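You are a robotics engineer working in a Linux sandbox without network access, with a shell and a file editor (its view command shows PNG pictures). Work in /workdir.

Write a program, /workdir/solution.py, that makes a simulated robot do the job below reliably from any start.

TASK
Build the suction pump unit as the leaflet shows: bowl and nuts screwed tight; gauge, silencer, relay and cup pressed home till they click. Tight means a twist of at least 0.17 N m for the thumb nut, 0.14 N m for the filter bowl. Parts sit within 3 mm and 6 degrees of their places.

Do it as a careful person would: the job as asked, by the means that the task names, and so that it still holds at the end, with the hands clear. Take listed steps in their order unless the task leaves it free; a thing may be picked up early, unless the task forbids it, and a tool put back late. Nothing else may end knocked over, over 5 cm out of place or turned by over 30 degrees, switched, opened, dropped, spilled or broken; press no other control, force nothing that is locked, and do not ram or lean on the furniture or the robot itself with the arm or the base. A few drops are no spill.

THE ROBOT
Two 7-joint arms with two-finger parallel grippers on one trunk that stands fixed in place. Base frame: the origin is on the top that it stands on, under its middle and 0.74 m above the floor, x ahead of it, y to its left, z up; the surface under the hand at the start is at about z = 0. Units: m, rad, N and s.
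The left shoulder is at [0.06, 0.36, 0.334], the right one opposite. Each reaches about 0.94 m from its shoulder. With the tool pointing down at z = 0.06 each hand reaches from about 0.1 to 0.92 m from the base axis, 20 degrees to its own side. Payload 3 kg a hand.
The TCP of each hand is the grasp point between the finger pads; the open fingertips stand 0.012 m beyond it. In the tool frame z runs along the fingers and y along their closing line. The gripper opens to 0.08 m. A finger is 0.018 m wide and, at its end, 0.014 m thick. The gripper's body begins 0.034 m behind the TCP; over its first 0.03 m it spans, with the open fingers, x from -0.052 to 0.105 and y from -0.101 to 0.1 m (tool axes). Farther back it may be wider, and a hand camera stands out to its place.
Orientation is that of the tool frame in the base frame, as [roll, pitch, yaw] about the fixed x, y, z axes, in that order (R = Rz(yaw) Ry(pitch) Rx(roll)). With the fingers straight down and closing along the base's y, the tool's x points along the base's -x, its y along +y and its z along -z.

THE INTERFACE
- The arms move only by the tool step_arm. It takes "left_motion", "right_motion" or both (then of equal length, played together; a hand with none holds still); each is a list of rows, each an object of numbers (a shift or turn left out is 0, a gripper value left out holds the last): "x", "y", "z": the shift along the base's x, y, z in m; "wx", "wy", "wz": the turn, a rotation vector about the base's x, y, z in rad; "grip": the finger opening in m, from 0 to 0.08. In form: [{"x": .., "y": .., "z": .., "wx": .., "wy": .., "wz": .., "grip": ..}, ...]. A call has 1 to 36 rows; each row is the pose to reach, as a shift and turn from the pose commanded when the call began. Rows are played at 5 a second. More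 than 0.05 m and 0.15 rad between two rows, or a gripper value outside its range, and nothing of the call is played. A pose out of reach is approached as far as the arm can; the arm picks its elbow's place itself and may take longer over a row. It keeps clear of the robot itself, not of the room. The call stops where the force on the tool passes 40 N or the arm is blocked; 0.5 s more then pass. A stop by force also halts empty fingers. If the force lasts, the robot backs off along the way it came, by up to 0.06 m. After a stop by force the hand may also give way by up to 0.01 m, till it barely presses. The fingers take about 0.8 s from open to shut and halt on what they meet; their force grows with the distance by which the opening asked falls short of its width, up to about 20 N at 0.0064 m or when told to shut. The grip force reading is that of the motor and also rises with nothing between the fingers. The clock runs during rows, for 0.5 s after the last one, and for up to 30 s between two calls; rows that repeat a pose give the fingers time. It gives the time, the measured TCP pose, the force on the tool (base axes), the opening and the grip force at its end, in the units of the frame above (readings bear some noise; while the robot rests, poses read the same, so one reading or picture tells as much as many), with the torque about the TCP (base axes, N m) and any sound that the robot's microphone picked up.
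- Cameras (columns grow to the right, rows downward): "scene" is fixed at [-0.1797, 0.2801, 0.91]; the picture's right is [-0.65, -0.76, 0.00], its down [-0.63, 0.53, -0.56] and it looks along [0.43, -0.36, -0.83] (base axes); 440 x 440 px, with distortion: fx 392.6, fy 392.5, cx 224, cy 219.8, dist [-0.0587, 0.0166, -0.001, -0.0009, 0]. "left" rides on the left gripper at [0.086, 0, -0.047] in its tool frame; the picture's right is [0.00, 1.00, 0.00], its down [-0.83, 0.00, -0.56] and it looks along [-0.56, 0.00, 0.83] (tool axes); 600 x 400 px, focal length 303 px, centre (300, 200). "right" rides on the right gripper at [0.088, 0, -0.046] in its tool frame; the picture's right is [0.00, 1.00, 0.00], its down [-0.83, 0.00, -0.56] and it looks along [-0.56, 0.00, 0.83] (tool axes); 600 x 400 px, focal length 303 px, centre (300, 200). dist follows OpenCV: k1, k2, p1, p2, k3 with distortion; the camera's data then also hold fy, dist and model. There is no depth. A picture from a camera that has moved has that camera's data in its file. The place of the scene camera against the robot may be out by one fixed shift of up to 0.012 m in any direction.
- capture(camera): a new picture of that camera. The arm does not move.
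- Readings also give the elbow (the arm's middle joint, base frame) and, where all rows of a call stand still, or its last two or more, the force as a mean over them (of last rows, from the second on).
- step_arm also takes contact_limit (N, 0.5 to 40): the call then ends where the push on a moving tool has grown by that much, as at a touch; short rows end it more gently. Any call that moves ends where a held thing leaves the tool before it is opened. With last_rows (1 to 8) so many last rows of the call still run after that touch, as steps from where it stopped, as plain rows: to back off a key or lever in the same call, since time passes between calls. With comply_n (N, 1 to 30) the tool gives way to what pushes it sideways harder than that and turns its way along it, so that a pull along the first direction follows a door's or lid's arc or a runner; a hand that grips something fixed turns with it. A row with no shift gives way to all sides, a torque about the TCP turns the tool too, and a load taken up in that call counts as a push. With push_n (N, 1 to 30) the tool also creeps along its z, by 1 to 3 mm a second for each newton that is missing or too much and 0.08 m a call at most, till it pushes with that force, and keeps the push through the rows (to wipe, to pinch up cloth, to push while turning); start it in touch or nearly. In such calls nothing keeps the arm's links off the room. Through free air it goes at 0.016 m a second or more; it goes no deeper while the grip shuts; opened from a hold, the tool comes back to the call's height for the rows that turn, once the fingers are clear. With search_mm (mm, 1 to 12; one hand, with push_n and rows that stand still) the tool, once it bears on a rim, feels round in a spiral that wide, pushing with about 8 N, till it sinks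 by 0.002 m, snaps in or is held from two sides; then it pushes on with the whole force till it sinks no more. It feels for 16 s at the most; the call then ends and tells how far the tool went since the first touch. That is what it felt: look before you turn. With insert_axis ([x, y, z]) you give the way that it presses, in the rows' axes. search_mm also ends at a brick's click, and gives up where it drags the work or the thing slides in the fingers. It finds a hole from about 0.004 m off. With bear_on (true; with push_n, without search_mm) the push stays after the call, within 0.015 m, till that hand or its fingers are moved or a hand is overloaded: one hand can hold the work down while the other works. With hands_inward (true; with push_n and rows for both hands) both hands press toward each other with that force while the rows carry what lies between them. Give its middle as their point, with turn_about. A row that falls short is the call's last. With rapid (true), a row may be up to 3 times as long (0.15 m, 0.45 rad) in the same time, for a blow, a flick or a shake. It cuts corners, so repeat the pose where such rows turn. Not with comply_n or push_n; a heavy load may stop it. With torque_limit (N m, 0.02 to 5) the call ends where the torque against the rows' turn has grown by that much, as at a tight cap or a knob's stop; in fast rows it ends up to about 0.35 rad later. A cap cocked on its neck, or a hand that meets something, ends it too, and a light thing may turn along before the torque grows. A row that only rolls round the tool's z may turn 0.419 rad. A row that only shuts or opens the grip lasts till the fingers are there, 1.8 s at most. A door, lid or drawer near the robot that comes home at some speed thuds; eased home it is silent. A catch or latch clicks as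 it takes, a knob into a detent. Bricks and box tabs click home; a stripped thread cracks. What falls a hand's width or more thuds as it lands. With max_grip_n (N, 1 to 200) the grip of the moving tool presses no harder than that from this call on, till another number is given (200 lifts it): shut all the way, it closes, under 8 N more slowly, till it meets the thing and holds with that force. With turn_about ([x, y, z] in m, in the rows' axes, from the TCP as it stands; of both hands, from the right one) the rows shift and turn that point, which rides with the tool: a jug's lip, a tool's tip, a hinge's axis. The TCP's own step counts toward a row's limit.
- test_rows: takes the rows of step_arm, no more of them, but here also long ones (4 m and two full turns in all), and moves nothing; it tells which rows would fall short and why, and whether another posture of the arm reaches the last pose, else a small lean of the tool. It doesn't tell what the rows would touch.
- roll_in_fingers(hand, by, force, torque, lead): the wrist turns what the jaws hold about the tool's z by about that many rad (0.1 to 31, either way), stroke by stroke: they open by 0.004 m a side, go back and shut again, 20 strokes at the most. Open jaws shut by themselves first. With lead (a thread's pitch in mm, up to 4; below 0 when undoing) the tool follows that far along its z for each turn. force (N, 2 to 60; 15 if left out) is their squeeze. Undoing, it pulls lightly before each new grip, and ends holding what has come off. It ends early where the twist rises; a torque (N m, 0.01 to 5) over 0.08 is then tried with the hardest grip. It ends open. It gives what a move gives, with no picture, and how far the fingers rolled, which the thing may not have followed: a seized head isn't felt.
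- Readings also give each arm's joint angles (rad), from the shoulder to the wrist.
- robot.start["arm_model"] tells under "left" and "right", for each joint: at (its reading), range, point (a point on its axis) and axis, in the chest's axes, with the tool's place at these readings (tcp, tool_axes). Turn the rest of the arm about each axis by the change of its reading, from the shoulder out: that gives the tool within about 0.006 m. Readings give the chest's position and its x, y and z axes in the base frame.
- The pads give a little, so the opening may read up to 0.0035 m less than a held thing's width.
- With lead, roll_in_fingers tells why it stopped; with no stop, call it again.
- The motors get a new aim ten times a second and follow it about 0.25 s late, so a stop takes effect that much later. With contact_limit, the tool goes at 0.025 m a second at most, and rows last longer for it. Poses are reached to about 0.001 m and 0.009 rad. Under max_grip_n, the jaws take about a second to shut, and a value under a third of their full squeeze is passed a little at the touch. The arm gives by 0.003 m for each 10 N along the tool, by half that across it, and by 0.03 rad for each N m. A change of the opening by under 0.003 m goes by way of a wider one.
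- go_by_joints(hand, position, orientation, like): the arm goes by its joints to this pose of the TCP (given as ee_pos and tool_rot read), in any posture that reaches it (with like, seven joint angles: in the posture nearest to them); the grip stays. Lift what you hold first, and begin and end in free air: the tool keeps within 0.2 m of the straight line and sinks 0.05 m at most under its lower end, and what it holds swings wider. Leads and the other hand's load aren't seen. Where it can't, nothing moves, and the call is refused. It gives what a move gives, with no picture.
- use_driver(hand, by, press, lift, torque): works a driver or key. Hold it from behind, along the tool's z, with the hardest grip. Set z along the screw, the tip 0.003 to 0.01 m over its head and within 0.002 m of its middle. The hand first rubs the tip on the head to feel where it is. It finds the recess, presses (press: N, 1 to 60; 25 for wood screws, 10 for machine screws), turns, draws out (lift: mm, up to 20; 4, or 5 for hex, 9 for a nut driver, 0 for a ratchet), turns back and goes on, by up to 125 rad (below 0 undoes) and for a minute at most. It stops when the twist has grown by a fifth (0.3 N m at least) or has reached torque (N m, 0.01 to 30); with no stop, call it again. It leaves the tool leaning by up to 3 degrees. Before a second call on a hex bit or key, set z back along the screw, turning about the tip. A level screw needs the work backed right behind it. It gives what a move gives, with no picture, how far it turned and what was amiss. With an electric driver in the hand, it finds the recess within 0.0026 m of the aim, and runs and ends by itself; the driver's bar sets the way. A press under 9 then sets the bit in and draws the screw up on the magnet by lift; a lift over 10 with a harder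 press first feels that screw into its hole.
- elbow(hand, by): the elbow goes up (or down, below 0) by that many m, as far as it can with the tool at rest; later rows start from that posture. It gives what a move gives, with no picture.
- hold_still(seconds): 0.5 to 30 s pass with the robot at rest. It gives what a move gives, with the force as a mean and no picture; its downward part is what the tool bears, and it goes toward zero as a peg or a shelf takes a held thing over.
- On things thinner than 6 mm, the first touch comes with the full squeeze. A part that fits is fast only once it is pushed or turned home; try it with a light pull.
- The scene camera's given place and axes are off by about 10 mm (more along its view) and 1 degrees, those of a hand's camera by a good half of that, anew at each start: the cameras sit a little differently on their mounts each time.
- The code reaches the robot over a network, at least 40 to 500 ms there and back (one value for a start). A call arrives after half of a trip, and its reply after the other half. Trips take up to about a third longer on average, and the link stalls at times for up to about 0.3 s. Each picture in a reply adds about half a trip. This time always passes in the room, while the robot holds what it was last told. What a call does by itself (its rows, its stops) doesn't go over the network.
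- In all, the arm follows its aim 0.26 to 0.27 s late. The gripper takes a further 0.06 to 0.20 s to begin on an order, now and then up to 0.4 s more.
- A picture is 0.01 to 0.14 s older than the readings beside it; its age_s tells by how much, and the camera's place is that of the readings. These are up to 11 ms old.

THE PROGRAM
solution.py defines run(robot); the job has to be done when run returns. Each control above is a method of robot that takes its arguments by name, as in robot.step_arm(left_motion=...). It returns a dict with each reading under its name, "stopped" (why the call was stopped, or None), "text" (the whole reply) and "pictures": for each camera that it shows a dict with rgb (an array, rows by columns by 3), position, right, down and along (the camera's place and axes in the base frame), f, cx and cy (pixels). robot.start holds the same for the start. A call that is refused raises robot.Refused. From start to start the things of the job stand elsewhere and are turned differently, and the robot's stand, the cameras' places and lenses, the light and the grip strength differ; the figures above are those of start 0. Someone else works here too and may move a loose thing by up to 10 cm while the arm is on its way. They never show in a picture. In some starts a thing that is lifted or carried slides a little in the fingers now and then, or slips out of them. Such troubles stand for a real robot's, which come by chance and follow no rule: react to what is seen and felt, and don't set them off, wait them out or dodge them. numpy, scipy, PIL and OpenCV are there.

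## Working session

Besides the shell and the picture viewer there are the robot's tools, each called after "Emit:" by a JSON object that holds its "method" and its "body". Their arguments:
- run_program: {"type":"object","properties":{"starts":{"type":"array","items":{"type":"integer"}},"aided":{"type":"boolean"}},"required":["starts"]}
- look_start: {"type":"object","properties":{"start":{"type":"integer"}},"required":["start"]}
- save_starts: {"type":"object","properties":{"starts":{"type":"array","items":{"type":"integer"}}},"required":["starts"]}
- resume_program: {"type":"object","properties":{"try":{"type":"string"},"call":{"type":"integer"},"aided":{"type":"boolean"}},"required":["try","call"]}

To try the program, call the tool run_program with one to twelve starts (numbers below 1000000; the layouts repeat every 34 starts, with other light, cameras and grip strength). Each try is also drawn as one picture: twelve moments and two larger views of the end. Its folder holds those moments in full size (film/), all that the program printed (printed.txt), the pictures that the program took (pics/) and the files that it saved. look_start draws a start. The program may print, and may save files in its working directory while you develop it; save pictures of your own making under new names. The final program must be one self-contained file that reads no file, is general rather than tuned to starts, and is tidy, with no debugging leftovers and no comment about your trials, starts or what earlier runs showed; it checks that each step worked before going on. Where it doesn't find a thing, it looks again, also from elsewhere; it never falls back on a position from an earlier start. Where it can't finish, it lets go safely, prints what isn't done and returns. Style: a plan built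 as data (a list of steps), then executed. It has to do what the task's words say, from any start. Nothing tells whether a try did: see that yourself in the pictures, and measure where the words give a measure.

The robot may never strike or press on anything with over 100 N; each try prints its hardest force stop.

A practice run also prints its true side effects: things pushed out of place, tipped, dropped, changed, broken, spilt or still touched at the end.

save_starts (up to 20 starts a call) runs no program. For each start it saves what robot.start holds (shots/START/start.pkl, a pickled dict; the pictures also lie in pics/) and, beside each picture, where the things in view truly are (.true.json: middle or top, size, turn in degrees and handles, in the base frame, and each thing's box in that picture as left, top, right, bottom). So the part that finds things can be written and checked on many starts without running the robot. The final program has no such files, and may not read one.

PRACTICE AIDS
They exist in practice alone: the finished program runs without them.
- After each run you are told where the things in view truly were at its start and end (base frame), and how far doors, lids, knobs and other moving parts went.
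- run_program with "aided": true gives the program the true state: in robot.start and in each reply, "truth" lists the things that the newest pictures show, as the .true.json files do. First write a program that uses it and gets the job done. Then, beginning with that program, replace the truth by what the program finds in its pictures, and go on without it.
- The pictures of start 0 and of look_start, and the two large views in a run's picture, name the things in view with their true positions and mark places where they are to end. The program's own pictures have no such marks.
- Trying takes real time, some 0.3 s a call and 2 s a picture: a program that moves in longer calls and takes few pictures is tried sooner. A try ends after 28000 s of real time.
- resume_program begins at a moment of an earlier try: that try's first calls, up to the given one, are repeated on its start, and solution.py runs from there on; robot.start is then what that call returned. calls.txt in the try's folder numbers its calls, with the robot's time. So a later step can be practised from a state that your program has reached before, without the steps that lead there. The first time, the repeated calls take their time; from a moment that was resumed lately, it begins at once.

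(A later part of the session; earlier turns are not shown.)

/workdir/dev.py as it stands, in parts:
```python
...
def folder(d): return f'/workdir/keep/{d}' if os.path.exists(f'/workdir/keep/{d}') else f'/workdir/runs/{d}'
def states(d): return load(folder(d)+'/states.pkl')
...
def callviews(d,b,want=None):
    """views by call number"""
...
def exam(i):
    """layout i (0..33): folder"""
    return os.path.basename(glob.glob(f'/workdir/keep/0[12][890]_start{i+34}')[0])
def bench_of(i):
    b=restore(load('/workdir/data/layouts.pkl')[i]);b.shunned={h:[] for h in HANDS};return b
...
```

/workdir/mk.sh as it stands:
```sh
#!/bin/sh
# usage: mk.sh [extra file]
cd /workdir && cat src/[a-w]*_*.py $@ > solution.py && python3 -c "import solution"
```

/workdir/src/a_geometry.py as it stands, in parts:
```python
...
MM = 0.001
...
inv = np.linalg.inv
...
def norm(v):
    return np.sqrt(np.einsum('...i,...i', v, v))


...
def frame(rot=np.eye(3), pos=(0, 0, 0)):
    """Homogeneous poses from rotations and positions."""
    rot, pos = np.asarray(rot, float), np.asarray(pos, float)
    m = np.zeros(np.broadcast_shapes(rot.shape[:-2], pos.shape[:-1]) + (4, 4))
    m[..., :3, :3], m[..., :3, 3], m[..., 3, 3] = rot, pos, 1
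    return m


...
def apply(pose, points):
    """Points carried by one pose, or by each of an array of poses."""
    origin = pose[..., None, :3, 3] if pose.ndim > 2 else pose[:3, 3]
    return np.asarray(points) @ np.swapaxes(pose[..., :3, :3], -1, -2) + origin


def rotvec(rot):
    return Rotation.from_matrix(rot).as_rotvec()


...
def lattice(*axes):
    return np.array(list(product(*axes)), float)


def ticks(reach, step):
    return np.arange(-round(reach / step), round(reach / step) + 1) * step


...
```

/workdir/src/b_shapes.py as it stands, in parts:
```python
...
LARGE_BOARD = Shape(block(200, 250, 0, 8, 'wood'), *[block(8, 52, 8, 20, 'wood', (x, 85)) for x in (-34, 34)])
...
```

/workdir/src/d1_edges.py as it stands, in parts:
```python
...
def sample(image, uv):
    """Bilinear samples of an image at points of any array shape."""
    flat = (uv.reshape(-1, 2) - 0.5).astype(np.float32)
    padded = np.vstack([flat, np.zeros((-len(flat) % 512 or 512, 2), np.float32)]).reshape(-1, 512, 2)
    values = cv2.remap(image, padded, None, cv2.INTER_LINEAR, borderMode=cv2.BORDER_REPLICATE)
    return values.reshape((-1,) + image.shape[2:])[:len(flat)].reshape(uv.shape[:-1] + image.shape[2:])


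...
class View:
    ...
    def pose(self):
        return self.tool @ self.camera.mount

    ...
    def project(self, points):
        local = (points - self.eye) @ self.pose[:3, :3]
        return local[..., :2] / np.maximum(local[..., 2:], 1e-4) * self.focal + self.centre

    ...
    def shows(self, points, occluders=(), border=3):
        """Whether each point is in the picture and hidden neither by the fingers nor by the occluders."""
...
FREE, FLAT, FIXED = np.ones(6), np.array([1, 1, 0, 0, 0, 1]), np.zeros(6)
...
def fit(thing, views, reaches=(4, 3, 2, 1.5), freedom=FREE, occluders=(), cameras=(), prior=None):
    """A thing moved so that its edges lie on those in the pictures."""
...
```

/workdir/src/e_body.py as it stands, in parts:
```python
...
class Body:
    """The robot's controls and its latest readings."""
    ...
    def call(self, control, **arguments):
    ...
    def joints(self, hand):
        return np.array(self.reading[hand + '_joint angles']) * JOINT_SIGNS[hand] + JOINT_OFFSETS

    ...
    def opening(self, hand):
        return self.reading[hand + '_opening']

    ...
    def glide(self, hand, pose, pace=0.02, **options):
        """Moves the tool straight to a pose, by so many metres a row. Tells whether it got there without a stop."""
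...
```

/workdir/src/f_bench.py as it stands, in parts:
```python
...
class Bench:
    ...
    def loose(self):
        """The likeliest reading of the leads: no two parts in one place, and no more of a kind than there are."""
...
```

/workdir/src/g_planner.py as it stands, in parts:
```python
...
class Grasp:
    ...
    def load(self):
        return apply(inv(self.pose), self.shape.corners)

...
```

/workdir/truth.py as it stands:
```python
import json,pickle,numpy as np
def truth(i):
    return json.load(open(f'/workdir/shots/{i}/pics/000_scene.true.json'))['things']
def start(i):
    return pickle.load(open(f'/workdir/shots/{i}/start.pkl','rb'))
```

```bash
cd /workdir && cat src/d3_find.py src/d4_room.py; cat dev.py; cat t22.py dry.sh lg.sh; cat t53.py t54.py
```

```text
# ---------------------------------------------------------------- finding the parts

BOARD_TOP = 0.008


@cache
def stances(kind):
    """The poses in which a part may rest on a level face, with its middle above the origin."""
    rots = []
    for tilt in kind.tilts:
        level = tilt in (0, 180)
        span = 360 / (kind.sides or 360) if level else 180 if tilt == 90 and kind.flips else 360
        rots += [turn(2, np.radians(bearing)) @ turn(1, np.radians(tilt)) for bearing in np.arange(0, span, 15)]
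    rots = np.array(rots)
    origins = -rots @ kind.shape.middle
    origins[:, 2] = -(kind.shape.corners @ rots[:, 2].T).min(0)
    return frame(rots, origins)


def facing(view, poses, kind):
    """The poses of a round part, spun about its axis to show the camera the same side always."""
    if kind.sides:
        return poses
    eye = np.einsum('nji,nj->ni', poses[:, :3, :3], view.eye - poses[:, :3, 3])
    return poses @ spin(np.arctan2(eye[:, 1], eye[:, 0]))


def search(kind, views, poses, offsets, count=1):
    """The poses, each moved by its best offset, that all the views show best, and their likeness."""
    middle = apply(poses, [kind.shape.middle]).mean((0, 1))
    total = np.ones((len(poses), len(offsets)))
    for view in views:
        shifts = np.rint(view.project(middle + offsets) - view.project(middle)).astype(int).clip(-PAD, PAD)
        shifts, index = np.unique(shifts, axis=0, return_inverse=True)
        total *= likeness(view, kind.shape, facing(view, poses, kind), shifts)[:, index.ravel()] + 0.01
    best = np.argsort(-total.max(1))[:count]
    return shift(offsets[total[best].argmax(1)]) @ poses[best], total[best].max(1) ** (1 / len(views))


def merit(thing, views):
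    """How well the views bear out a thing at its pose, from 0 to 1."""
    scores = []
    for view in views:
        paint, _, clear = (part[0, 0] for part in scan(view, thing.shape, thing.pose[None]))
        match = Match(view, thing, 1.5, pitch=2.0)
        scores.append(paint * clear * (match.weight * np.exp(-match.miss ** 2)).sum() / (len(match.miss) + 3))
    return float(np.exp(np.log(np.array(scores) + 0.01).mean()))


def patches(view, paint, least, greatest):
    """The middles of the patches of a paint whose radius, on the table, lies between two sizes in millimetres."""
    layer = layers(view)[LAYERS[paint], PAD:-PAD, PAD:-PAD]
    mask = cv2.morphologyEx((layer > 130).astype(np.uint8), cv2.MORPH_CLOSE, np.ones((3, 3)))
    depth = cv2.distanceTransform(mask, cv2.DIST_L2, 3)
    v, u = np.nonzero((depth == cv2.dilate(depth, np.ones((7, 7)))) & (depth > 1.5))
    uv = np.c_[u, v] + 0.5
    spots = view.on_level(uv, 0.02)
    pixel = ((spots - view.eye) @ view.pose[:3, 2]) / view.focal
    radius, kept = depth[v, u] * pixel, []
    for k in np.argsort(-radius):
        if radius[k] > least * MM and pixel[k] < 0.0018 and all(
                norm(spots[k] - spots[j]) > max(0.01, 1.3 * radius[j]) for j in kept):
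            kept.append(k)
    return uv[[k for k in kept if radius[k] < greatest * MM]]


def sightings(view, name, allowed):
    """Parts of one kind that a picture may show, each with its merit. allowed() tells which places to try."""
    kind, found = KINDS[name], []
    for paint, sizes in kind.marks.items():
        uvs = patches(view, paint, *sizes)
        poses = shift(0, 0, kind.perch * MM + BOARD_TOP / 2) @ stances(kind)
        anchors = apply(poses, [kind.shape.centre_of(paint)])[:, 0]
        slack = 0.04 if kind.shape.radius > 0.05 else 0.012
        offsets = lattice(ticks(slack, 0.003), ticks(slack, 0.003), [0])
        for uv in uvs[allowed(view.on_level(uvs, 0.02))]:
            spots = view.on_level(np.tile(uv, (len(anchors), 1)), anchors[:, 2:])
            best, scores = search(kind, [view], shift(spots - anchors) @ poses, offsets, 2)
            for pose in best[scores > 0.12]:
                resting = pose, [1, 1, 0.003, 0.2, 0.2, 1], np.eye(3)
                thing = fit(Thing(name, kind.shape, pose), [view], (3, 2, 1.5), prior=resting)
                found.append((merit(thing, [view]), thing))
    return found


def flipped(thing):
    """A part whose ends are alike, counted from its other end."""
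    return thing.at(thing.pose @ about(thing.shape.middle, turn(0, np.pi)))


def levelled(thing):
    """A part set flat on its foot on the table or a board, or None if it is far from that."""
    rot = swing(thing.axis, UP) @ thing.pose[:3, :3]
    pose = frame(rot, thing.centre - rot @ thing.shape.middle)
    level = min((0, BOARD_TOP), key=lambda z: abs(z - pose[2, 3]))
    if angle_between(thing.axis, UP) > 0.3 or abs(level - pose[2, 3]) > 0.004:
        return None
    pose[2, 3] = level
    return thing.at(pose)


def polish(thing, views, freedom=FREE, occluders=()):
    """A part fitted to the pictures, after a search for its spin and then again from near its place."""
    kind = KINDS[thing.name]
    thing = fit(thing, views, (4, 3, 2), freedom, occluders)
    spins = np.arange(0, 2 * np.pi / kind.sides, 0.06) if kind.sides else [0.0]
    offsets = lattice(*[ticks(0.002, 0.001)] * 3) * freedom[:3]
    pose = search(kind, views, thing.pose @ spin(spins), np.unique(offsets, axis=0))[0][0]
    return fit(thing.at(pose), views, (2, 1.5, 1.5), freedom, occluders)


def study(name, views, centre, occluders=(), reach=0.012):
    """The pose of a part near a point that some close pictures bear out best, and its merit."""
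    kind = KINDS[name]
    poses = stances(kind).copy()
    poses[:, :3, 3] += centre - apply(poses, [kind.shape.middle])[:, 0]
    rough = search(kind, views, poses, lattice(*[ticks(reach, 0.004)] * 3), 24)[0]
    results = []
    for pose in search(kind, views, rough, lattice(*[ticks(0.003, 0.0015)] * 3), 6)[0]:
        thing = polish(Thing(name, kind.shape, pose), views, FREE, occluders)
        thing = flipped(thing) if kind.flips and thing.axis[2] < 0 else thing
        sunk = max(0, -thing.bottom - 0.001)
        results.append((merit(thing, views) * (1 + 0.05 * thing.axis[2] ** 9) * np.exp(-sunk / 0.01), thing))
    for thing in [flat for _, thing in sorted(results, key=first, reverse=True) if (flat := levelled(thing))][:2]:
        thing = polish(thing, views, FLAT, occluders)
        results.append((1.2 * merit(thing, views), thing))
    return max(results, key=first)


# ---------------------------------------------------------------- finding the large things

def locate(thing, views, low, high, step=0.04, allowed=None):
    """Where on the table a large thing stands, between two corners of (x, y, yaw), searched from coarse to fine."""
    steps = np.array([step, step, step / thing.shape.radius])
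    cells = lattice(*[np.arange(a, b + s / 2, s) for a, b, s in zip(low, high, steps)])
    if allowed:
        cells = cells[allowed(np.c_[cells[:, :2], np.zeros(len(cells))])]
    while True:
        poses = frame(turn(2, cells[:, 2]), np.c_[cells[:, :2], np.zeros(len(cells))])
        evidence = np.zeros(len(cells))
        for view in views:
            uv = view.project(apply(poses, [thing.shape.middle])[:, 0])
            near = np.flatnonzero((np.abs(uv - view.centre) < view.centre + 80).all(1))
            for part in np.array_split(near, len(near) // 1000 + 1) if len(near) else ():
                paint, edges, clear = scan(view, thing.shape, poses[part], thinning=3 if steps[0] > 0.008 else 1)
                evidence[part] += (paint + clear / 2 + min(1.5, 0.008 / steps[0]) * (edges - 0.2) - 0.6)[:, 0]
        if steps[0] < 0.003:
            return thing.at(poses[evidence.argmax()])
        best, steps = cells[np.argsort(-evidence)[:int(8 + 1500 * steps[0])]], steps / 2
        cells = np.unique((best[:, None] + lattice(*[(-1, 0, 1)] * 3) * steps).reshape(-1, 3).round(6), axis=0)


def agreement(thing, views, occluders=()):
    """The share of a thing's edges in view that the pictures show where they should be."""
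    matches = [Match(view, thing, 2, occluders, pitch=5) for view in views]
    return sum((m.weight * np.exp(-m.miss ** 2 / 2)).sum() for m in matches) / (sum(len(m.miss) for m in matches) + 20)


def either_way(thing, views, occluders=()):
    """A large thing fitted to the pictures as it stands and turned by half a turn, whichever agrees better."""
    options = [fit(thing.at(thing.pose @ spin(angle)), views, (6, 4, 3, 2), FLAT, occluders) for angle in (0, np.pi)]
    return max(options, key=lambda option: agreement(option, views, occluders))


def relocate(thing, views, reach, swivel):
    """A large thing sought near its pose, so far to either side and so far turned."""
    place = np.r_[thing.pose[:2, 3], np.arctan2(thing.pose[1, 0], thing.pose[0, 0])]
    margin = np.array([reach, reach, swivel])
    return locate(thing, views, place - margin, place + margin, reach / 3)


def anchor(views):
    """Ties a camera to its hand by the pads, which stay sharp in a blend of its pictures while all else blurs."""
    last, half = views[-1], views[-1].opening / 2 / MM
    blend = np.mean([view.rgb for view in views], 0)
    view = View({**last.picture, 'rgb': blend}, last.camera, last.tool, last.opening)
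    view.fingers, light = [], np.log(cv2.GaussianBlur(blend.mean(2), (0, 0), 1.5) + 20)
    pads = Thing('pads', Shape(*[block(17.5, 9.15, -5.6, 9.23, 'dark', (0, s * (half + 4.575))) for s in (1, -1)]), view.tool)
    points, directions, _ = outline(view, pads, pitch=4)
    normal = across(view, apply(pads.pose, points), directions @ pads.pose[:3, :3].T)[1]
    offsets = lattice(ticks(0.018, 0.001), ticks(0.018, 0.001), ticks(0.018, 0.003)) @ view.pose[:3, :3].T
    rim, inside = (view.project(apply(pads.pose, p) + offsets[:, None]) for p in (points, pads.shape.skin[::4]))
    steps = np.abs(sample(light, rim + 2 * normal) - sample(light, rim - 2 * normal)).clip(0, 0.5)
    pose = shift(offsets[(steps.mean(1) - 0.3 * sample(light, inside).mean(1)).argmax()]) @ pads.pose
    pads = fit(pads.at(pose), [view], (4, 3, 2, 2), prior=(pose, [1, 1, 1, 0.03, 0.03, 0.03], np.eye(3)))
    view.camera.anchor = Match(view, pads, 1.5)
    view.camera.mount = inv(view.tool) @ shift(view.tool[:3, 3] - pads.pose[:3, 3]) @ view.pose


def calibrate(guesses, views, overviews):
    """The chassis's pose, found together with the mounts of the cameras from pictures all round it."""
    def alone(guess, view):
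        thing = fit(relocate(guess, [view], 0.036, 0.12), [view], (8, 6, 5, 4, 3, 2, 2))
        return agreement(thing, [view]), thing

    cameras = list({view.camera: None for view in views})
    for camera in cameras:
        anchor([view for view in overviews + views if view.camera is camera])
    chassis = max(guesses, key=lambda guess: sum(alone(guess, view)[0] for view in views[:2]))
    matches = [Match(view, thing, 2) for view in views for score, thing in [alone(chassis, view)] if score > 0.4]
    for reach in (50, 50, 20, 10, 5, 2):
        for match in matches + [camera.anchor for camera in cameras]:
            match.reach = reach
        chassis = solve(chassis, matches, FLAT, cameras)
    chassis = fit(chassis, views, (5, 4, 4, 3, 3, 2), FLAT, cameras=cameras)
    return fit(chassis, views + overviews, (4, 3, 3, 2, 2, 1.5, 1.5), FLAT, cameras=cameras)


def wall_foot(views):
    """The y of the line where the side wall meets the table, or None if the pictures show no such line."""
    xs, ys = np.arange(0.0, 0.5, 0.006), np.arange(-1.3, -0.46, 0.001)
    points = lattice(xs, ys, [0])
    strength, count = np.zeros(len(ys)), np.full(len(ys), 1e-6)
    for view in views:
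        light = np.log(sample(view.fine, view.project(points)).sum(1) + 5000.0).reshape(len(xs), -1)
        fall = cv2.GaussianBlur(-np.gradient(light, axis=1), (0, 0), 1.5)
        seen = view.shows(points, (FEET,)).reshape(len(xs), -1)
        rows = seen.sum(0) > 0.6 * len(xs)
        strength[rows] += np.nanpercentile(np.where(seen, -fall, np.nan)[:, rows], 25, axis=0)
        count[rows] += 1
    strength /= count
    return ys[strength.argmax()] if strength.max() > 0.005 else None


import os
os.environ["OMP_NUM_THREADS"]=os.environ["OPENBLAS_NUM_THREADS"]="1"
import numpy as np,cv2,glob,json,os,pickle,sys,time,re
np.set_printoptions(precision=3,suppress=True,linewidth=200)
for f in sorted(glob.glob('/workdir/src/[a-w]*_*.py')): exec(compile(open(f).read(),f,'exec'))
from viz import load,grid
import truth as TR
def draw(view,things,S=2,occ=True,crop=None,gain=1.3,col=(0,255,0),flip=True):
    im=cv2.resize(cv2.convertScaleAbs(view.rgb[...,::-1],alpha=gain),None,fx=S,fy=S,interpolation=cv2.INTER_CUBIC)
    for t in things:
        p=outline(view,t,[o for o in things if o is not t] if occ else (),pitch=4/S)[0]
        for u,v in np.floor(view.project(apply(t.pose,p))*S).astype(int): im[v,u]=col
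    if crop is not None:
        u,v=np.clip((view.project(crop[0])*S).astype(int),0,view.size*S);r=int(crop[1])
        im=cv2.copyMakeBorder(im,r,r,r,r,0)[v:v+2*r,u:u+2*r]
    return im[::-1,::-1].copy() if flip else im
def dimfit(build,par,items,reaches,free,prior=2.0,verbose=True):
    """items: list of [Thing, views, dof mask, occluders]"""
    keys=list(free)
    for reach in reaches:
        sh=Shape(*build(par),spacing=1);dsh=[]
        for k in keys:
            e=.01;s=Shape(*build({**par,k:par[k]+e}),spacing=1)
            if len(s.tail)!=len(sh.tail): e=-.01;s=Shape(*build({**par,k:par[k]+e}),spacing=1)
            dsh.append(((s.tail-sh.tail)/e,(s.head-sh.head)/e))
        N=len(keys)+6*len(items);H=np.zeros((N,N));g=np.zeros(N);E=[]
        for i,(t,vs,mask,occ) in enumerate(items):
            t.shape=sh
            for v in vs:
                m=Match(v,t,reach,occ,2);e=m.edges
                if len(e)<10: continue
                X,sl,miss,w=m.equations(t.pose)
                J=np.zeros((len(X),N));f=(norm(m.points-sh.tail[e])/norm(sh.head-sh.tail)[e])[:,None]
                for j,(a,b) in enumerate(dsh): J[:,j]=(((a[e]*(1-f)+b[e]*f)@t.pose[:3,:3].T)*sl).sum(1)
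                o=len(keys)+6*i;J[:,o:o+6]=np.c_[sl,np.cross(X-t.centre,sl)]*mask
                H+=J.T@(J*w[:,None]);g+=J.T@(w*miss);E.append(np.sqrt((w*miss**2).sum()/(w.sum()+1e-9)))
        x=np.linalg.solve(H+np.diag(np.r_[np.full(len(keys),1/prior**2),np.tile([1e4]*3+[5]*3,len(items))]),g)
        for j,k in enumerate(keys): par[k]+=x[j]
        for i,(t,*_) in enumerate(items): t.pose=nudged(t.pose,x[len(keys)+6*i:][:6],t.centre)
    if verbose: print('rms',np.round(np.mean(E),2),{k:round(float(par[k]),2) for k in keys})
    return par
def tpose(t): return frame(turn(2,np.radians(t['yaw'])),np.array(t['centre'])-[0,0,t['size'][2]/2])
def folder(d): return f'/workdir/keep/{d}' if os.path.exists(f'/workdir/keep/{d}') else f'/workdir/runs/{d}'
def states(d): return load(folder(d)+'/states.pkl')
def stateat(S,n,tag=''): return [s for s in S if s['n']<=n and s['tag'].startswith(tag)][-1]
START0=TR.start(0)
def restore(s):
    class R: start=dict(s['reading'],arm_model=START0['arm_model'],pictures=START0['pictures'])
    b=Bench(Body(R),[x.part for x in PLAN]);b.wall=s['wall']
    F=dict(s['furniture'])
    if 'stand' in F:
        st,pn=Thing('stand',LEAFLET_STAND,F['stand']),Thing('panel',PANEL,F['panel'])
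        b.furniture=[st,pn,fence(slab(s['back']/MM,1200,-1400,900,0,1500))];b.screens+=[st,pn]
    if s['chassis'] is not None: b.chassis=Thing('chassis',CHASSIS,s['chassis'])
    b.boards=[Thing('board',LARGE_BOARD if big else SMALL_BOARD,p) for big,p in s['boards']]
    b.fitted=[Thing(n,KINDS[n].shape,p.copy()) for n,p in s['fitted']]
    b.leads={Thing(n,KINDS[n].shape,p):sc for n,p,sc in s['leads']}
    if s['held']: h,n,p,w=s['held'][:4];b.held=Hold(h,n,Grasp(KINDS[n].shape,p,w))
    for h,(c,g) in s['cameras'].items(): b.cameras[h].mount,b.cameras[h].greys=c,list(g)
    b.shunned=s['shunned'];return b
def callviews(d,b,want=None):
    """views by call number"""
    F=sorted([f for f in glob.glob(folder(d)+'/pics/*.png') if not os.path.basename(f).startswith('000')],key=lambda f:int(os.path.basename(f).split('_')[0]))
    V={}
    for s,f in zip(load(folder(d)+'/shots.pkl'),F):
        if want is None or s['n'] in want:
            p=json.load(open(f[:-4]+'.json'));p['rgb']=cv2.imread(f)[...,::-1].copy()
            v=V[s['n']]=View(p,b.cameras[s['hand']],s['tool'],s['opening']);v.number=s['n'];v.truth=s['truth']
    return V
def true(truth,name,near):
    T=[t for t in truth if t['name']=={'chassis':'pump chassis'}.get(name,name) and 'centre' in t];return min(T,key=lambda t:norm(t['centre']-near)) if T else None
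def exam(i):
    """layout i (0..33): folder"""
    return os.path.basename(glob.glob(f'/workdir/keep/0[12][890]_start{i+34}')[0])
def bench_of(i):
    b=restore(load('/workdir/data/layouts.pkl')[i]);b.shunned={h:[] for h in HANDS};return b
def desc(m):
    g=m.grasp;s='%d/%.0f'%(round(np.degrees(g.slant)),g.pose[2,3]*1e3)
    if isinstance(m,Meeting): return f'pass>{s}({m.cost:.1f})'
    return f"{m.hand[0].upper()}{s} t{np.degrees(angle_between(m.tools[0][:3,2],-UP)):.0f}({m.cost:.1f})"
from dev import *
def aside(b,t,out,tag):
    a=Planner(b,t).snatching()
    if not a: return None
    w=forward(a.hand,a.hovers[0])[7,:3,3]-a.tools[0][:3,3]
    out.append(f"{tag}:{t.name.split()[-1][:4]} {a.hand[0].upper()} t{np.degrees(angle_between(a.tools[0][:3,2],-UP)):.0f} o{a.opening*1e3:.0f} v{np.degrees(angle_between(w,UP)):.0f}({a.cost:.1f})")
    b.forget(t);S=lattice(np.arange(.26,.46,.02),np.arange(b.wall+.15,.2,.02),[.03])
    room=np.min([x.distance(S) for x in b.screens+b.assembly()+b.loose()],0);p=S[(np.minimum(room,.11)-.05*norm(S-b.chassis.centre)).argmax()]
    n=t.at(shift(*(p-t.centre)[:2],.009-t.bottom)@t.pose);b.leads[n]=1;return n
for i in map(int,sys.argv[1:]):
    b=bench_of(i);out=[];T0=time.time()
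    for k,s in enumerate(PLAN):
        t0=time.time();r=[f'{k}'+s.part.split()[-1][:4]];bad=False;moved=[]
        t=[t for t in b.loose() if t.name==s.part][0]
        for tries in range(5):
            M=Planner(b,t,b.chassis.pose@s.seat(s.rest),.01*(k==0)).best()
            if M: break
            bad=True
            if t not in moved and (n:=aside(b,t,r,'self')): t=n;moved.append(t);continue
            at=(b.chassis.pose@s.seat(0))[:3,3] if t in moved else t.centre
            for o in sorted([o for o in b.loose() if o is not t and o not in moved and norm(o.centre-at)<.13],key=lambda o:norm(o.centre-at)-o.centre[2]):
                if n:=aside(b,o,r,'clear'): moved.append(n);break
            else: break
        if M: r+=map(desc,M);bad|=len(M)>3 or max(m.cost for m in M)>5 or len(M)>2 and t.axis[2]>.9
        else: r.append('NOWAY')
        b.forget(t)
        p=Thing(s.part,KINDS[s.part].shape,s.seat(s.home));b.fitted.append(p)
        if s.finish=='screw':
            a=Planner(b,p,b.chassis.pose@s.seat(s.home)).screwing()
            r.append(f'screw {desc(a[0])} s{a[1]}' if a else 'NOSCREW');bad|=not a or a[0].cost>4 or a[1]<1.5
        dt=time.time()-t0
        if dt>15: r.append('[%.0fs]'%dt)
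        if bad: out.append(' '.join(r))
    print(i,'%.0fs'%(time.time()-T0),' | '.join(out),flush=True)
#!/bin/sh
# dry.sh script [layouts] : runs on two cores
s=$1; shift; L=${@:-$(seq 0 33)}
echo $L | tr ' ' '\n' | xargs -P2 -n1 python3 $s > o1.txt 2>&1; sort -s -n -k1,1 o1.txt
#!/bin/sh
# lg.sh folder from to [v]   : compact log between call numbers
awk -v a=$2 -v b=$3 '$1+0>=a && $1+0<=b' runs/$1/log.txt | if [ -z "$4" ]; then grep -v -E '   \. | look |study|lead '; else grep -v -E 'lead '; fi | sed -E 's/^ *([0-9]+) +[0-9]+ +[0-9]+ +/\1 /; s/vacuum |thumb |filter |bronze |suction |rubber |clamp |valve //g; s/stopped in row/row/; s/; the commanded pose.*//' | cut -c1-${W:-200}
from dev import *
def fixture(thing,views,occ):
    M=[Match(v,thing,2,occ,pitch=2) for v in views];tot=n=0
    for m in M:
        k=thing.shape.owner[m.edges]>0;tot+=(m.weight*np.exp(-m.miss**2/2))[k].sum();n+=k.sum()
    return tot/(n+20)
for i in map(int,sys.argv[1:]):
    b=bench_of(i);s=[x for x in states(exam(i)) if x['tag']=='surveyed'][0];V=[v for n,v in callviews(exam(i),b,range(s['n']+1)).items()]
    ov=[v for v in V if v.pose[2,2]<-.9 and v.eye[2]>.3];out=[]
    for B in b.boards:
        for vs in (ov,V):
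            o=[fit(B.at(B.pose@spin(a)),vs,(4,3,2),FLAT) for a in (0,np.pi)]
            out.append('%.2f/%.2f'%tuple(fixture(x,vs,b.screens+[b.chassis]) for x in o))
    print(i,len(ov),len(V),*out,flush=True)
from dev import *
ims=[]
for i in (0,5,10,13,24,27):
    b=bench_of(i);V=callviews(exam(i),b);B=[t for t in b.boards if t.shape is SMALL_BOARD][0]
    v=max(V.values(),key=lambda v:v.shows(B.cloud()[::20],b.screens).mean()*3-norm(v.eye-B.centre)-v.pose[2,2])
    B=fit(B,[v],(3,2),FLAT)
    X,Y=np.meshgrid(np.arange(-80,80,.5),np.arange(120,-120,-.5));Z=np.where(Y>0,28,16)
    im=sample(v.rgb,v.project(apply(B.pose,np.stack([X,Y,Z],-1)*MM)))[...,::-1].copy();im=cv2.convertScaleAbs(im,alpha=1.2)
    for x in range(-70,80,10): 
        for y in range(-110,120,10): cv2.circle(im,((x+80)*2,(120-y)*2),1 if x%50 or y%50 else 3,(0,0,255),-1)
    ims.append(im)
cv2.imwrite('pics/a.png',np.vstack([np.hstack(ims[:3]),np.hstack(ims[3:])]))
```

```bash
cd /workdir && cat > t57.py <<'EOF'
from dev import *
ims=[]
for i in (0,5,10,13):
    b=bench_of(i);V=callviews(exam(i),b);B=[t for t in b.boards if t.shape is LARGE_BOARD][0]
    tgt=apply(B.pose,[[0,.085,.02]])[0]
    v=max(V.values(),key=lambda v:v.shows(tgt+lattice(ticks(.06,.02),ticks(.06,.02),[0]),b.screens).mean()*3-4*norm(v.eye-tgt)-v.pose[2,2])
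    B=fit(B,[v],(3,2),FLAT)
    X,Y=np.meshgrid(np.arange(-100,100,.4),np.arange(130,10,-.4));Z=0*X+20
    im=sample(v.rgb,v.project(apply(B.pose,np.stack([X,Y,Z],-1)*MM)))[...,::-1].copy();im=cv2.convertScaleAbs(im,alpha=1.2)
    for x in range(-90,100,10): 
        for y in range(20,130,10): cv2.circle(im,(int((x+100)*2.5),int((130-y)*2.5)),1 if x%50 or y%50 else 3,(0,0,255),-1)
    ims.append(im)
    p=[t for t in b.loose() if t.name=='clamp plate'][0];print((inv(B.pose)@p.pose)[:3,3]*1e3)
cv2.imwrite('pics/a.png',np.vstack([np.hstack(ims[:2]),np.hstack(ims[2:])]))
EOF
python3 t57.py
```

```text
[ 0.037 86.198 20.349]
[ 0.225 85.368 20.367]
[ 0.002 85.467 19.959]
[-0.093 85.938 19.753]
```

View /workdir/pics/a.png

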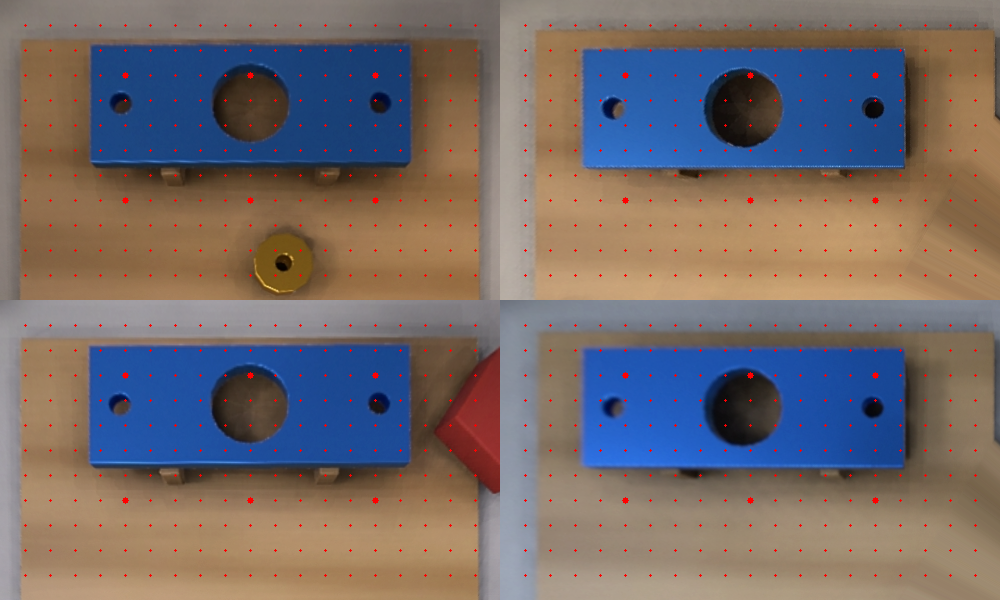

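```bash
cd /workdir && cat src/x_exp5.py; grep -h roll_in keep/017*/log.txt runs/017*/log.txt 2>/dev/null | cut -c1-330 | head -12; python3 - <<'EOF'
from dev import *
out=[]
for i in range(34):
    S=load(folder(exam(i))+'/shots.pkl');s=[x for x in states(exam(i)) if x['tag']=='surveyed'][0];c=s['chassis'][:3,3]
    out.append((i,sum(x['hand']=='left' and x['n']<=s['n'] and norm(x['tool'][:2,3]-c[:2])<.3 and x['tool'][2,3]<.3 for x in S),round(c[1],2)))
print(out)
EOF
```

```text
def run(robot):
    import pickle, time
    b=Body(robot);OUT=[];T0=time.time()
    bench=Bench(b,[]);bench.wall=-.53
    rng=np.random.default_rng(int(robot.start['pictures']['scene']['rgb'].sum())%100000)
    for h in ('left','right'): bench.park(h)
    for n in range(400):
        if time.time()-T0>200: break
        hand,centre,span,ob=[('right',BASES['right'],(-1.7,1.9),FEET),('right',BASES['right'],(-1.7,1.9),FEET),('left',BASES['right'],(0,1.7),FEET),('left',np.zeros(3),(-.5,1.6),POLE)][n%4]
        phi=rng.uniform(*span);d=np.array([np.cos(phi),np.sin(phi),0]);lean=rng.choice([0,.3,.6,.9]);yaw=rng.choice([rng.uniform(-np.pi,np.pi),phi,phi+np.pi])
        rot=rotmat(lean*np.cross(d,UP))@turn(2,yaw)@DOWN
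        if rot[:,2]@d>0.01: rot=rotmat(-lean*np.cross(d,UP))@turn(2,yaw)@DOWN
        o=float(rng.choice([.002,.03,.06]));z=rng.uniform(.014,.05)
        pts=box_points(hand_boxes(o),.01)
        rs=np.arange(.35,.05,-.002);Ps=frame(rot,centre+np.outer(rs,d)+z*UP)
        gaps=ob.distance(apply(Ps,pts)).min(1);k=np.flatnonzero(gaps<.05)
        if not len(k) or k[0]+34>len(Ps): continue
        Ps=Ps[k[0]:k[0]+34];S=b.pose(hand);line=[shift(.08*d+.1*UP)@Ps[0]]+list(Ps)
        rows=[dict(zip(('x','y','z','wx','wy','wz'),np.r_[P[:3,3]-S[:3,3],rotvec(P[:3,:3]@S[:3,:3].T)].tolist()),grip=o) for P in line]
        try: t=robot.test_rows(**{hand+'_motion':rows})
        except robot.Refused as e: t=dict(text='REFUSED '+str(e))
        OUT.append(dict(hand=hand,centre=centre,ob=ob.name,phi=phi,lean=lean,yaw=yaw,o=o,line=np.array(line),q=b.joints(hand),test={k:v for k,v in t.items() if k not in('pictures','truth')}))
    pickle.dump(OUT,open('out.pkl','wb'));print(len(OUT))
153  397  23       . l roll_in_fingers > [358.0 -21.3 70.3] F [ 0. -1. -0.] o34.7 g0  ['fingers rolled: 19.548', 'strokes: 7'] q7 3.31
154  457  23       . l roll_in_fingers > [354.9 -18.8 68.6] F [-0.  0.  0.] o34.8 g0  ['fingers rolled: 15.708', 'strokes: 6'] q7 3.29
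155  495  23       . l roll_in_fingers > [354.7 -18.9 70.4] F [ 0. -0.  0.] o34.4 g0 STOP the twist at the wrist rose to the torque asked for ['fingers rolled: 5.376', 'strokes: 4', 'stopped: the twist at the wrist rose to the torque asked for'] q7 2.57
191  635  26       . l roll_in_fingers > [358.2 -119.0 67.7] F [0. 0. 1.] o36.7 g0  ['fingers rolled: 19.722', 'strokes: 7'] q7 3.40
192  696  26       . l roll_in_fingers > [358.3 -118.8 67.6] F [-1. -1. -1.] o34.6 g0  ['fingers rolled: 15.708', 'strokes: 6'] q7 3.40
193  744  26       . l roll_in_fingers > [357.6 -118.9 68.7] F [ 0. -1. -1.] o34.5 g0 STOP the twist at the wrist rose to the torque asked for ['fingers rolled: 7.453', 'strokes: 5', 'stopped: the twist at the wrist rose to the torque asked for'] q7 1.71
212  458  27       . r roll_in_fingers > [342.6 -63.7 67.2] F [-0. -0.  0.] o37.0 g0  ['fingers rolled: 19.024', 'strokes: 7'] q7 2.07
213  518  27       . r roll_in_fingers > [342.9 -62.9 63.9] F [-0. -0.  0.] o34.9 g0  ['fingers rolled: 15.708', 'strokes: 6'] q7 2.06
214  553  27       . r roll_in_fingers > [342.6 -63.4 63.0] F [ 0.  0. -0.] o34.5 g0 STOP the twist at the wrist rose to the torque asked for ['fingers rolled: 4.782', 'strokes: 4', 'stopped: the twist at the wrist rose to the torque asked for'] q7 -0.09
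251  683  29       . l roll_in_fingers > [347.7 -162.9 69.1] F [-0. -0.  1.] o37.1 g0  ['fingers rolled: 19.722', 'strokes: 7'] q7 3.36
252  745  29       . l roll_in_fingers > [347.5 -162.9 68.8] F [ 0.  0. -2.] o36.5 g0  ['fingers rolled: 15.708', 'strokes: 6'] q7 3.36
253  812  29       . l roll_in_fingers > [347.6 -164.0 70.5] F [0. 0. 0.] o34.8 g0  ['fingers rolled: 15.708', 'strokes: 6'] q7 3.37
[(0, np.int64(4), np.float64(-0.13)), (1, np.int64(4), np.float64(-0.19)), (2, np.int64(4), np.float64(-0.12)), (3, np.int64(4), np.float64(-0.36)), (4, np.int64(4), np.float64(-0.11)), (5, np.int64(4), np.float64(-0.17)), (6, np.int64(4), np.float64(-0.17)), (7, np.int64(4), np.float64(-0.26)), (8, np.int64(4), np.float64(-0.26)), (9, np.int64(4), np.float64(-0.17)), (10, np.int64(4), np.float64(-0.17)), (11, np.int64(4), np.float64(-0.18)), (12, np.int64(4), np.float64(-0.23)), (13, np.int64(4), np.float64(-0.17)), (14, np.int64(4), np.float64(-0.27)), (15, np.int64(3), np.float64(-0.57)), (16, np.int64(4), np.float64(-0.17)), (17, np.int64(4), np.float64(-0.17)), (18, np.int64(4), np.float64(-0.18)), (19, np.int64(4), np.float64(-0.22)), (20, np.int64(4), np.float64(-0.12)), (21, np.int64(4), np.float64(-0.47)), (22, np.int64(4), np.float64(-0.23)), (23, np.int64(4), np.float64(-0.37)), (24, np.int64(4), np.float64(-0.17)), (25, np.int64(4), np.float64(-0.48)), (26, np.int64(4), np.float64(-0.34)), (27, np.int64(4), np.float64(-0.17)), (28, np.int64(4), np.float64(-0.26)), (29, np.int64(4), np.float64(-0.16)), (30, np.int64(4), np.float64(-0.17)), (31, np.int64(4), np.float64(-0.17)), (32, np.int64(4), np.float64(-0.17)), (33, np.int64(4), np.float64(-0.18))]
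```

```bash
cd /workdir && python3 - <<'EOF'
from dev import *
b=bench_of(0);print(b.body.limits)
EOF
ls keep | head -40; ls runs | head -60 | tr '\n' ' '; for d in runs/017*; do echo $d; grep -B3 -A1 roll_in $d/log.txt | cut -c1-170 | head -12; done 2>/dev/null | head -40; grep -n "roll_in" src/x_exp*.py | cut -c1-250
```

```text
{'right': array([[-2.862, -1.728, -2.862, -3.037, -2.862,  0.017, -3.648],
       [ 2.862,  1.728,  2.862, -0.105,  2.862,  3.718,  2.077]]), 'left': array([[-2.862, -1.728, -2.862, -3.037, -2.862,  0.017, -2.077],
       [ 2.862,  1.728,  2.862, -0.105,  2.862,  3.718,  3.648]])}
017_start13
017_start15
017_start2
017_start20
017_start23
017_start9
018_start34
018_start35
018_start36
018_start37
018_start38
018_start39
018_start40
018_start41
018_start42
018_start43
018_start44
018_start45
019_start46
019_start47
019_start48
019_start49
019_start50
019_start51
019_start52
019_start53
019_start54
019_start55
019_start56
020_start57
020_start58
020_start59
020_start60
020_start61
020_start62
020_start63
020_start64
020_start65
020_start66
020_start67
002_start1 004_start0 005_start0 006_start0 007_start0 007_start1 007_start15 007_start9 008_start0 008_start1 008_start11 008_start14 008_start15 008_start21 008_start26 008_start3 008_start30 008_start5 008_start8 008_start9 009_start17 009_start2 009_start27 010_start17 010_start2 010_start27 011_start14 011_start15 011_start21 011_start23 011_start25 011_start3 012_start0 012_start1 012_start11 012_start14 012_start15 012_start21 012_start26 012_start28 012_start3 012_start30 012_start5 012_start8 013_start0 014_start9 015_start17 015_start2 015_start9 016_start10 016_start12 016_start2 016_start4 016_start6 016_start7 017_start13 017_start15 017_start2 017_start20 017_start23 runs/017_start13
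runs/017_start15
runs/017_start2
148  323  23       . l grip 35.2 > [359.0 564.5 590.2] F [0. 0. 0.] o35.5 g0   
151  329  23       . l rows2 [0.3 -0.2 -25.4] lim5 > [358.1 -22.4 96.8] F [-1. -0. -0.] o35.5 g0   
152  332  23       . l rows9 [-0.0 -0.1 -25.4] lim4 > [359.0 -22.6 70.8] F [1. 1. 1.] o35.5 g0   
153  397  23       . l roll_in_fingers > [358.0 -21.3 70.3] F [ 0. -1. -0.] o34.7 g0  ['fingers rolled: 19.548', 'strokes: 7'] q7 3.31
154  457  23       . l roll_in_fingers > [354.9 -18.8 68.6] F [-0.  0.  0.] o34.8 g0  ['fingers rolled: 15.708', 'strokes: 6'] q7 3.29
155  495  23       . l roll_in_fingers > [354.7 -18.9 70.4] F [ 0. -0.  0.] o34.4 g0 STOP the twist at the wrist rose to the torque asked for ['fingers rolled: 5.376', 's
156  498  23       . l rows3 [0.0 0.0 57.7] lim12 > [354.3 -18.8 128.7] F [ 0. -1. -0.] o34.4 g0   
--
186  558  26       . l grip 35.2 > [359.2 564.8 590.7] F [ 0. -0. -1.] o34.4 g0   
189  566  26       . l rows2 [0.7 -0.4 -26.1] lim5 > [357.5 -120.8 95.8] F [1. 0. 0.] o34.4 g0   
190  568  26       . l rows9 [0.0 0.6 -24.8] lim4 > [358.1 -120.6 70.7] F [-0.  0.  0.] o34.4 g0   
191  635  26       . l roll_in_fingers > [358.2 -119.0 67.7] F [0. 0. 1.] o36.7 g0  ['fingers rolled: 19.722', 'strokes: 7'] q7 3.40
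runs/017_start20
runs/017_start23
runs/017_start9
208  386  27       . r grip 35.2 > [422.3 -360.2 590.6] F [-0. -1.  0.] o35.0 g0   
210  390  27       . r rows2 [0.3 -0.2 -25.9] lim5 > [344.0 -63.3 96.2] F [0. 1. 0.] o35.0 g0   
211  392  27       . r rows9 [-0.4 0.3 -24.9] lim4 > [343.4 -63.1 71.4] F [ 0.  0. -0.] o35.0 g0   
212  458  27       . r roll_in_fingers > [342.6 -63.7 67.2] F [-0. -0.  0.] o37.0 g0  ['fingers rolled: 19.024', 'strokes: 7'] q7 2.07
213  518  27       . r roll_in_fingers > [342.9 -62.9 63.9] F [-0. -0.  0.] o34.9 g0  ['fingers rolled: 15.708', 'strokes: 6'] q7 2.06
214  553  27       . r roll_in_fingers > [342.6 -63.4 63.0] F [ 0.  0. -0.] o34.5 g0 STOP the twist at the wrist rose to the torque asked for ['fingers rolled: 4.782', 's
215  556  27       . r rows3 [0.0 0.0 57.7] lim12 > [342.9 -63.9 120.5] F [-0. -1.  0.] o34.5 g0   
--
246  609  29       . l grip 35.2 > [359.3 564.7 590.7] F [-0. -1.  0.] o35.2 g0   
249  615  29       . l rows2 [0.2 0.4 -25.6] lim5 > [349.0 -160.8 95.6] F [1. 0. 1.] o35.2 g0   
250  617  29       . l rows9 [-0.6 -1.0 -24.5] lim4 > [349.2 -163.2 71.4] F [-0.  0.  0.] o35.2 g0   
251  683  29       . l roll_in_fingers > [347.7 -162.9 69.1] F [-0. -0.  1.] o37.1 g0  ['fingers rolled: 19.722', 'strokes: 7'] q7 3.36
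src/x_exp1.py:123:                r=b.call('roll_in_fingers',hand=h,by=25,torque=0.25,lead=1.0 if name=='thumb nut' else 2.,force=15);st(h,r,'roll')
```

```bash
cd /workdir && sed -n '205,216p' runs/017_start9/calls.txt | cut -c1-200; cat > src/x_exp6.py <<'EOF'


def run(robot):
    np.set_printoptions(precision=2, suppress=True, linewidth=200)
    class R:
        start = dict(robot.start)
    b = Body.__new__(Body); b.robot, b.reading = robot, robot.start
    h = 'right'; home = b.pose(h)
    def st(tag, r=None):
        P = b.pose(h)
        print(tag, 't%.0f' % b.reading['clock'], 'q', b.joints(h), 'yaw%.2f' % rotvec(home[:3, :3].T @ P[:3, :3])[2], np.round(P[:3, 3] * 1e3, 1), 'o%.1f' % (b.opening(h) * 1e3),
              r and [l for l in r['text'].split('\n') if 'roll' in l or 'stro' in l or 'stop' in l][:3])
    def back():
        b.glide(h, frame(home[:3, :3], [*home[:2, 3], b.pose(h)[2, 3]])); st('  back')
    st('start')
    for by in (0.5, 1.05, 1.8, 2.6, 2.7, 3.5, 4.5, 6.0):
        r = b.call('roll_in_fingers', hand=h, by=by, force=15, torque=0.25, lead=1); st('by %.2f' % by, r)
        if by > 3:
            b.call('step_arm', right_motion=[dict(wz=0.1 * k) for k in range(1, 16)])
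        back()
    for _ in range(8):
        r = b.call('roll_in_fingers', hand=h, by=2.6, force=15, torque=0.25, lead=1); st('by 2.6', r)
        if r['stopped']: break
        back()
EOF
./mk.sh src/x_exp6.py
```

```text
205 379.0 s capture
206 382.1 s go_by_joints
207 384.8 s go_by_joints
208 385.8 s step_arm
209 388.2 s go_by_joints
210 389.9 s step_arm
211 392.2 s step_arm
212 457.9 s roll_in_fingers
213 518.3 s roll_in_fingers
214 553.0 s roll_in_fingers
215 555.9 s step_arm
216 556.0 s capture
```

Emit:
{"method": "resume_program", "body": {"try": "017_start9", "call": 211, "aided": true}}

```text
start 9: the program ran to its end; ended at 636 s after 35 calls; force stops 0; side effects: none; picture: runs/022_start9/film.png
truly, at the start (base frame, m): pump chassis middle [0.306, -0.165, 0.041], turned -87.0 degrees; rubber pad middle [0.17, 0.049, 0.006], turned -66.0 degrees; vacuum pump middle [0.201, 0.221, 0.03], turned -103.0 degrees; clamp plate middle [0.43, 0.08, 0.023], turned -90.0 degrees; filter element middle [0.462, -0.499, 0.015], turned -41.0 degrees; valve coil middle [0.394, -0.51, 0.015], turned 24.0 degrees; thumb nut middle [0.478, -0.075, 0.007], turned -123.0 degrees; thumb nut middle [0.535, 0.14, 0.007], turned -170.0 degrees; thumb nut middle [0.172, -0.2, 0.007], turned -28.0 degrees; filter bowl middle [0.468, -0.341, 0.024], turned 162.0 degrees; vacuum gauge middle [0.177, -0.135, 0.021], turned -154.0 degrees; bronze silencer middle [0.168, -0.441, 0.022], turned 27.0 degrees; relay middle [0.47, -0.225, 0.016], turned 5.0 degrees; suction cup middle [0.216, -0.33, 0.022], turned 28.0 degrees; leaflet middle [0.631, -0.263, 0.154], turned -93.0 degrees; large parts board middle [0.345, 0.08, 0.01], turned -90.0 degrees
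truly, at the end (base frame, m): pump chassis middle [0.306, -0.165, 0.041], turned -87.0 degrees; rubber pad middle [0.346, -0.113, 0.015], turned -177.0 degrees; vacuum pump middle [0.346, -0.113, 0.051], turned -87.0 degrees; clamp plate middle [0.346, -0.113, 0.045], turned -87.0 degrees; filter element middle [0.462, -0.499, 0.015], turned -41.0 degrees; valve coil middle [0.394, -0.51, 0.015], turned 24.0 degrees; thumb nut middle [0.478, -0.075, 0.007], turned -123.0 degrees; thumb nut middle [0.535, 0.14, 0.007], turned -170.0 degrees; thumb nut middle [0.343, -0.063, 0.054], turned -15.0 degrees; filter bowl middle [0.468, -0.341, 0.024], turned 162.0 degrees; vacuum gauge middle [0.177, -0.135, 0.021], turned -154.0 degrees; bronze silencer middle [0.168, -0.441, 0.022], turned 27.0 degrees; relay middle [0.47, -0.225, 0.016], turned 5.0 degrees; suction cup middle [0.216, -0.33, 0.022], turned 28.0 degrees; large parts board middle [0.345, 0.08, 0.01], turned -90.0 degrees; small parts board middle [0.29, -0.397, 0.014], turned -90.0 degrees
0.09 -2.68  0.05  2.89 -0.49] yaw0.35 [342.4 -63.6  69.8] o37.1 ['fingers rolled: 3.491', 'strokes: 3']
  back t467 q [ 0.76  0.2   0.04 -2.68 -0.01  2.88 -0.8 ] yaw-0.00 [343.4 -63.3  70. ] o37.1 None
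by 4.50 t486 q [ 1.03  0.21 -0.18 -2.68  0.16  2.88  0.43] yaw1.36 [342.7 -63.1  69. ] o37.0 ['fingers rolled: 4.503', 'strokes: 3']
  back t491 q [ 0.72  0.21  0.07 -2.68 -0.05  2.88 -0.76] yaw0.01 [343.8 -62.7  68.6] o37.0 None
by 6.00 t511 q [ 1.26  0.23 -0.38 -2.67  0.32  2.87  1.83] yaw2.86 [342.7 -62.9  67.1] o37.5 ['fingers rolled: 6.004', 'strokes: 3']
  back t518 q [ 0.67  0.21  0.12 -2.67 -0.1   2.88 -0.74] yaw0.00 [342.7 -63.   67.1] o37.5 None
by 2.6 t526 q [ 1.04  0.22 -0.19 -2.67  0.16  2.88  1.68] yaw2.60 [342.5 -62.4  66.6] o35.9 ['fingers rolled: 2.601', 'strokes: 2']
  back t532 q [ 0.48  0.22  0.28 -2.67 -0.25  2.88 -0.63] yaw-0.00 [342.9 -64.2  66.4] o35.9 None
by 2.6 t541 q [ 0.94  0.22 -0.1  -2.68  0.09  2.89  1.73] yaw2.60 [342.1 -62.   66.4] o36.9 ['fingers rolled: 2.601', 'strokes: 2']
  back t546 q [ 0.38  0.23  0.36 -2.67 -0.3   2.87 -0.59] yaw-0.00 [343.3 -62.8  67.3] o36.9 None
by 2.6 t555 q [ 0.91  0.21 -0.08 -2.68  0.09  2.89  1.73] yaw2.60 [342.9 -63.1  66.9] o36.9 ['fingers rolled: 2.601', 'strokes: 2']
  back t561 q [ 0.36  0.23  0.38 -2.67 -0.33  2.88 -0.57] yaw-0.00 [343.1 -63.6  66.9] o36.9 None
by 2.6 t570 q [ 0.9   0.21 -0.08 -2.68  0.07  2.9   1.74] yaw2.60 [342.8 -62.8  66.5] o36.9 ['fingers rolled: 2.601', 'strokes: 2']
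  back t576 q [ 0.36  0.24  0.38 -2.67 -0.35  2.87 -0.55] yaw-0.00 [343.6 -62.7  67. ] o36.9 None
by 2.6 t585 q [ 0.89  0.21 -0.07 -2.68  0.05  2.89  1.76] yaw2.60 [342.5 -62.6  66.6] o36.9 ['fingers rolled: 2.601', 'strokes: 2']
  back t590 q [ 0.34  0.24  0.39 -2.67 -0.35  2.87 -0.56] yaw-0.00 [343.7 -63.6  66.5] o36.9 None
by 2.6 t599 q [ 0.89  0.21 -0.07 -2.68  0.05  2.89  1.76] yaw2.60 [342.5 -62.3  66.5] o36.9 ['fingers rolled: 2.601', 'strokes: 2']
  back t605 q [ 0.33  0.24  0.4  -2.67 -0.35  2.87 -0.56] yaw-0.00 [343.  -62.7  66.9] o36.9 None
by 2.6 t614 q [ 0.88  0.21 -0.06 -2.68  0.04  2.89  1.76] yaw2.60 [342.7 -63.2  66.3] o36.4 ['fingers rolled: 2.601', 'strokes: 2']
  back t620 q [ 0.33  0.24  0.41 -2.67 -0.35  2.87 -0.56] yaw0.00 [343.8 -63.5  67.7] o36.4 None
by 2.6 t630 q [ 0.88  0.21 -0.06 -2.68  0.04  2.89  1.77] yaw2.60 [342.7 -62.8  67. ] o35.2 ['fingers rolled: 2.601', 'strokes: 2']
  back t636 q [ 0.33  0.24  0.41 -2.67 -0.35  2.87 -0.55] yaw0.00 [343.4 -63.3  66.9] o35.2 None
```

```bash
cd /workdir && head -14 runs/022_start9/printed.txt | cut -c1-200
```

```text
start t382 q [ 0.78  0.2   0.03 -2.68 -0.02  2.88 -0.8 ] yaw0.00 [343.5 -63.3  71.6] o35.3 None
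by 0.50 t388 q [ 0.79  0.2   0.02 -2.68  0.    2.88 -0.31] yaw0.50 [342.6 -63.4  71.4] o37.4 ['fingers rolled: 0.506', 'strokes: 1']
  back t390 q [ 0.68  0.2   0.11 -2.68 -0.07  2.88 -0.76] yaw-0.00 [343.6 -63.6  71.4] o37.4 None
by 1.05 t396 q [ 0.77  0.2   0.03 -2.69 -0.03  2.88  0.27] yaw1.05 [342.4 -63.4  70.9] o34.7 ['fingers rolled: 1.047', 'strokes: 1']
  back t399 q [ 0.55  0.2   0.22 -2.68 -0.18  2.87 -0.68] yaw-0.00 [343.7 -63.5  71.4] o34.7 None
by 1.80 t407 q [ 0.81  0.2   0.   -2.68  0.01  2.88  0.98] yaw1.79 [342.9 -63.1  70.9] o36.9 ['fingers rolled: 1.798', 'strokes: 2']
  back t411 q [ 0.45  0.21  0.3  -2.67 -0.25  2.87 -0.63] yaw-0.00 [343.6 -63.2  71.3] o36.9 None
by 2.60 t420 q [ 0.95  0.2  -0.12 -2.68  0.08  2.88  1.74] yaw2.60 [342.6 -62.8  71.3] o36.9 ['fingers rolled: 2.601', 'strokes: 2']
  back t426 q [ 0.41  0.21  0.35 -2.67 -0.26  2.86 -0.63] yaw-0.00 [343.4 -63.1  71.1] o36.9 None
by 2.70 t435 q [ 0.93  0.2  -0.1  -2.68  0.08  2.87  1.83] yaw2.70 [342.5 -62.9  71.1] o36.9 ['fingers rolled: 2.705', 'strokes: 2']
  back t441 q [ 0.39  0.22  0.36 -2.67 -0.29  2.87 -0.6 ] yaw-0.01 [344.2 -63.6  70.7] o36.9 None
by 3.50 t461 q [ 0.91  0.2  -0.09 -2.68  0.05  2.89 -0.49] yaw0.35 [342.4 -63.6  69.8] o37.1 ['fingers rolled: 3.491', 'strokes: 3']
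  back t467 q [ 0.76  0.2   0.04 -2.68 -0.01  2.88 -0.8 ] yaw-0.00 [343.4 -63.3  70. ] o37.1 None
by 4.50 t486 q [ 1.03  0.21 -0.18 -2.68  0.16  2.88  0.43] yaw1.36 [342.7 -63.1  69. ] o37.0 ['fingers rolled: 4.503', 'strokes: 3']
```

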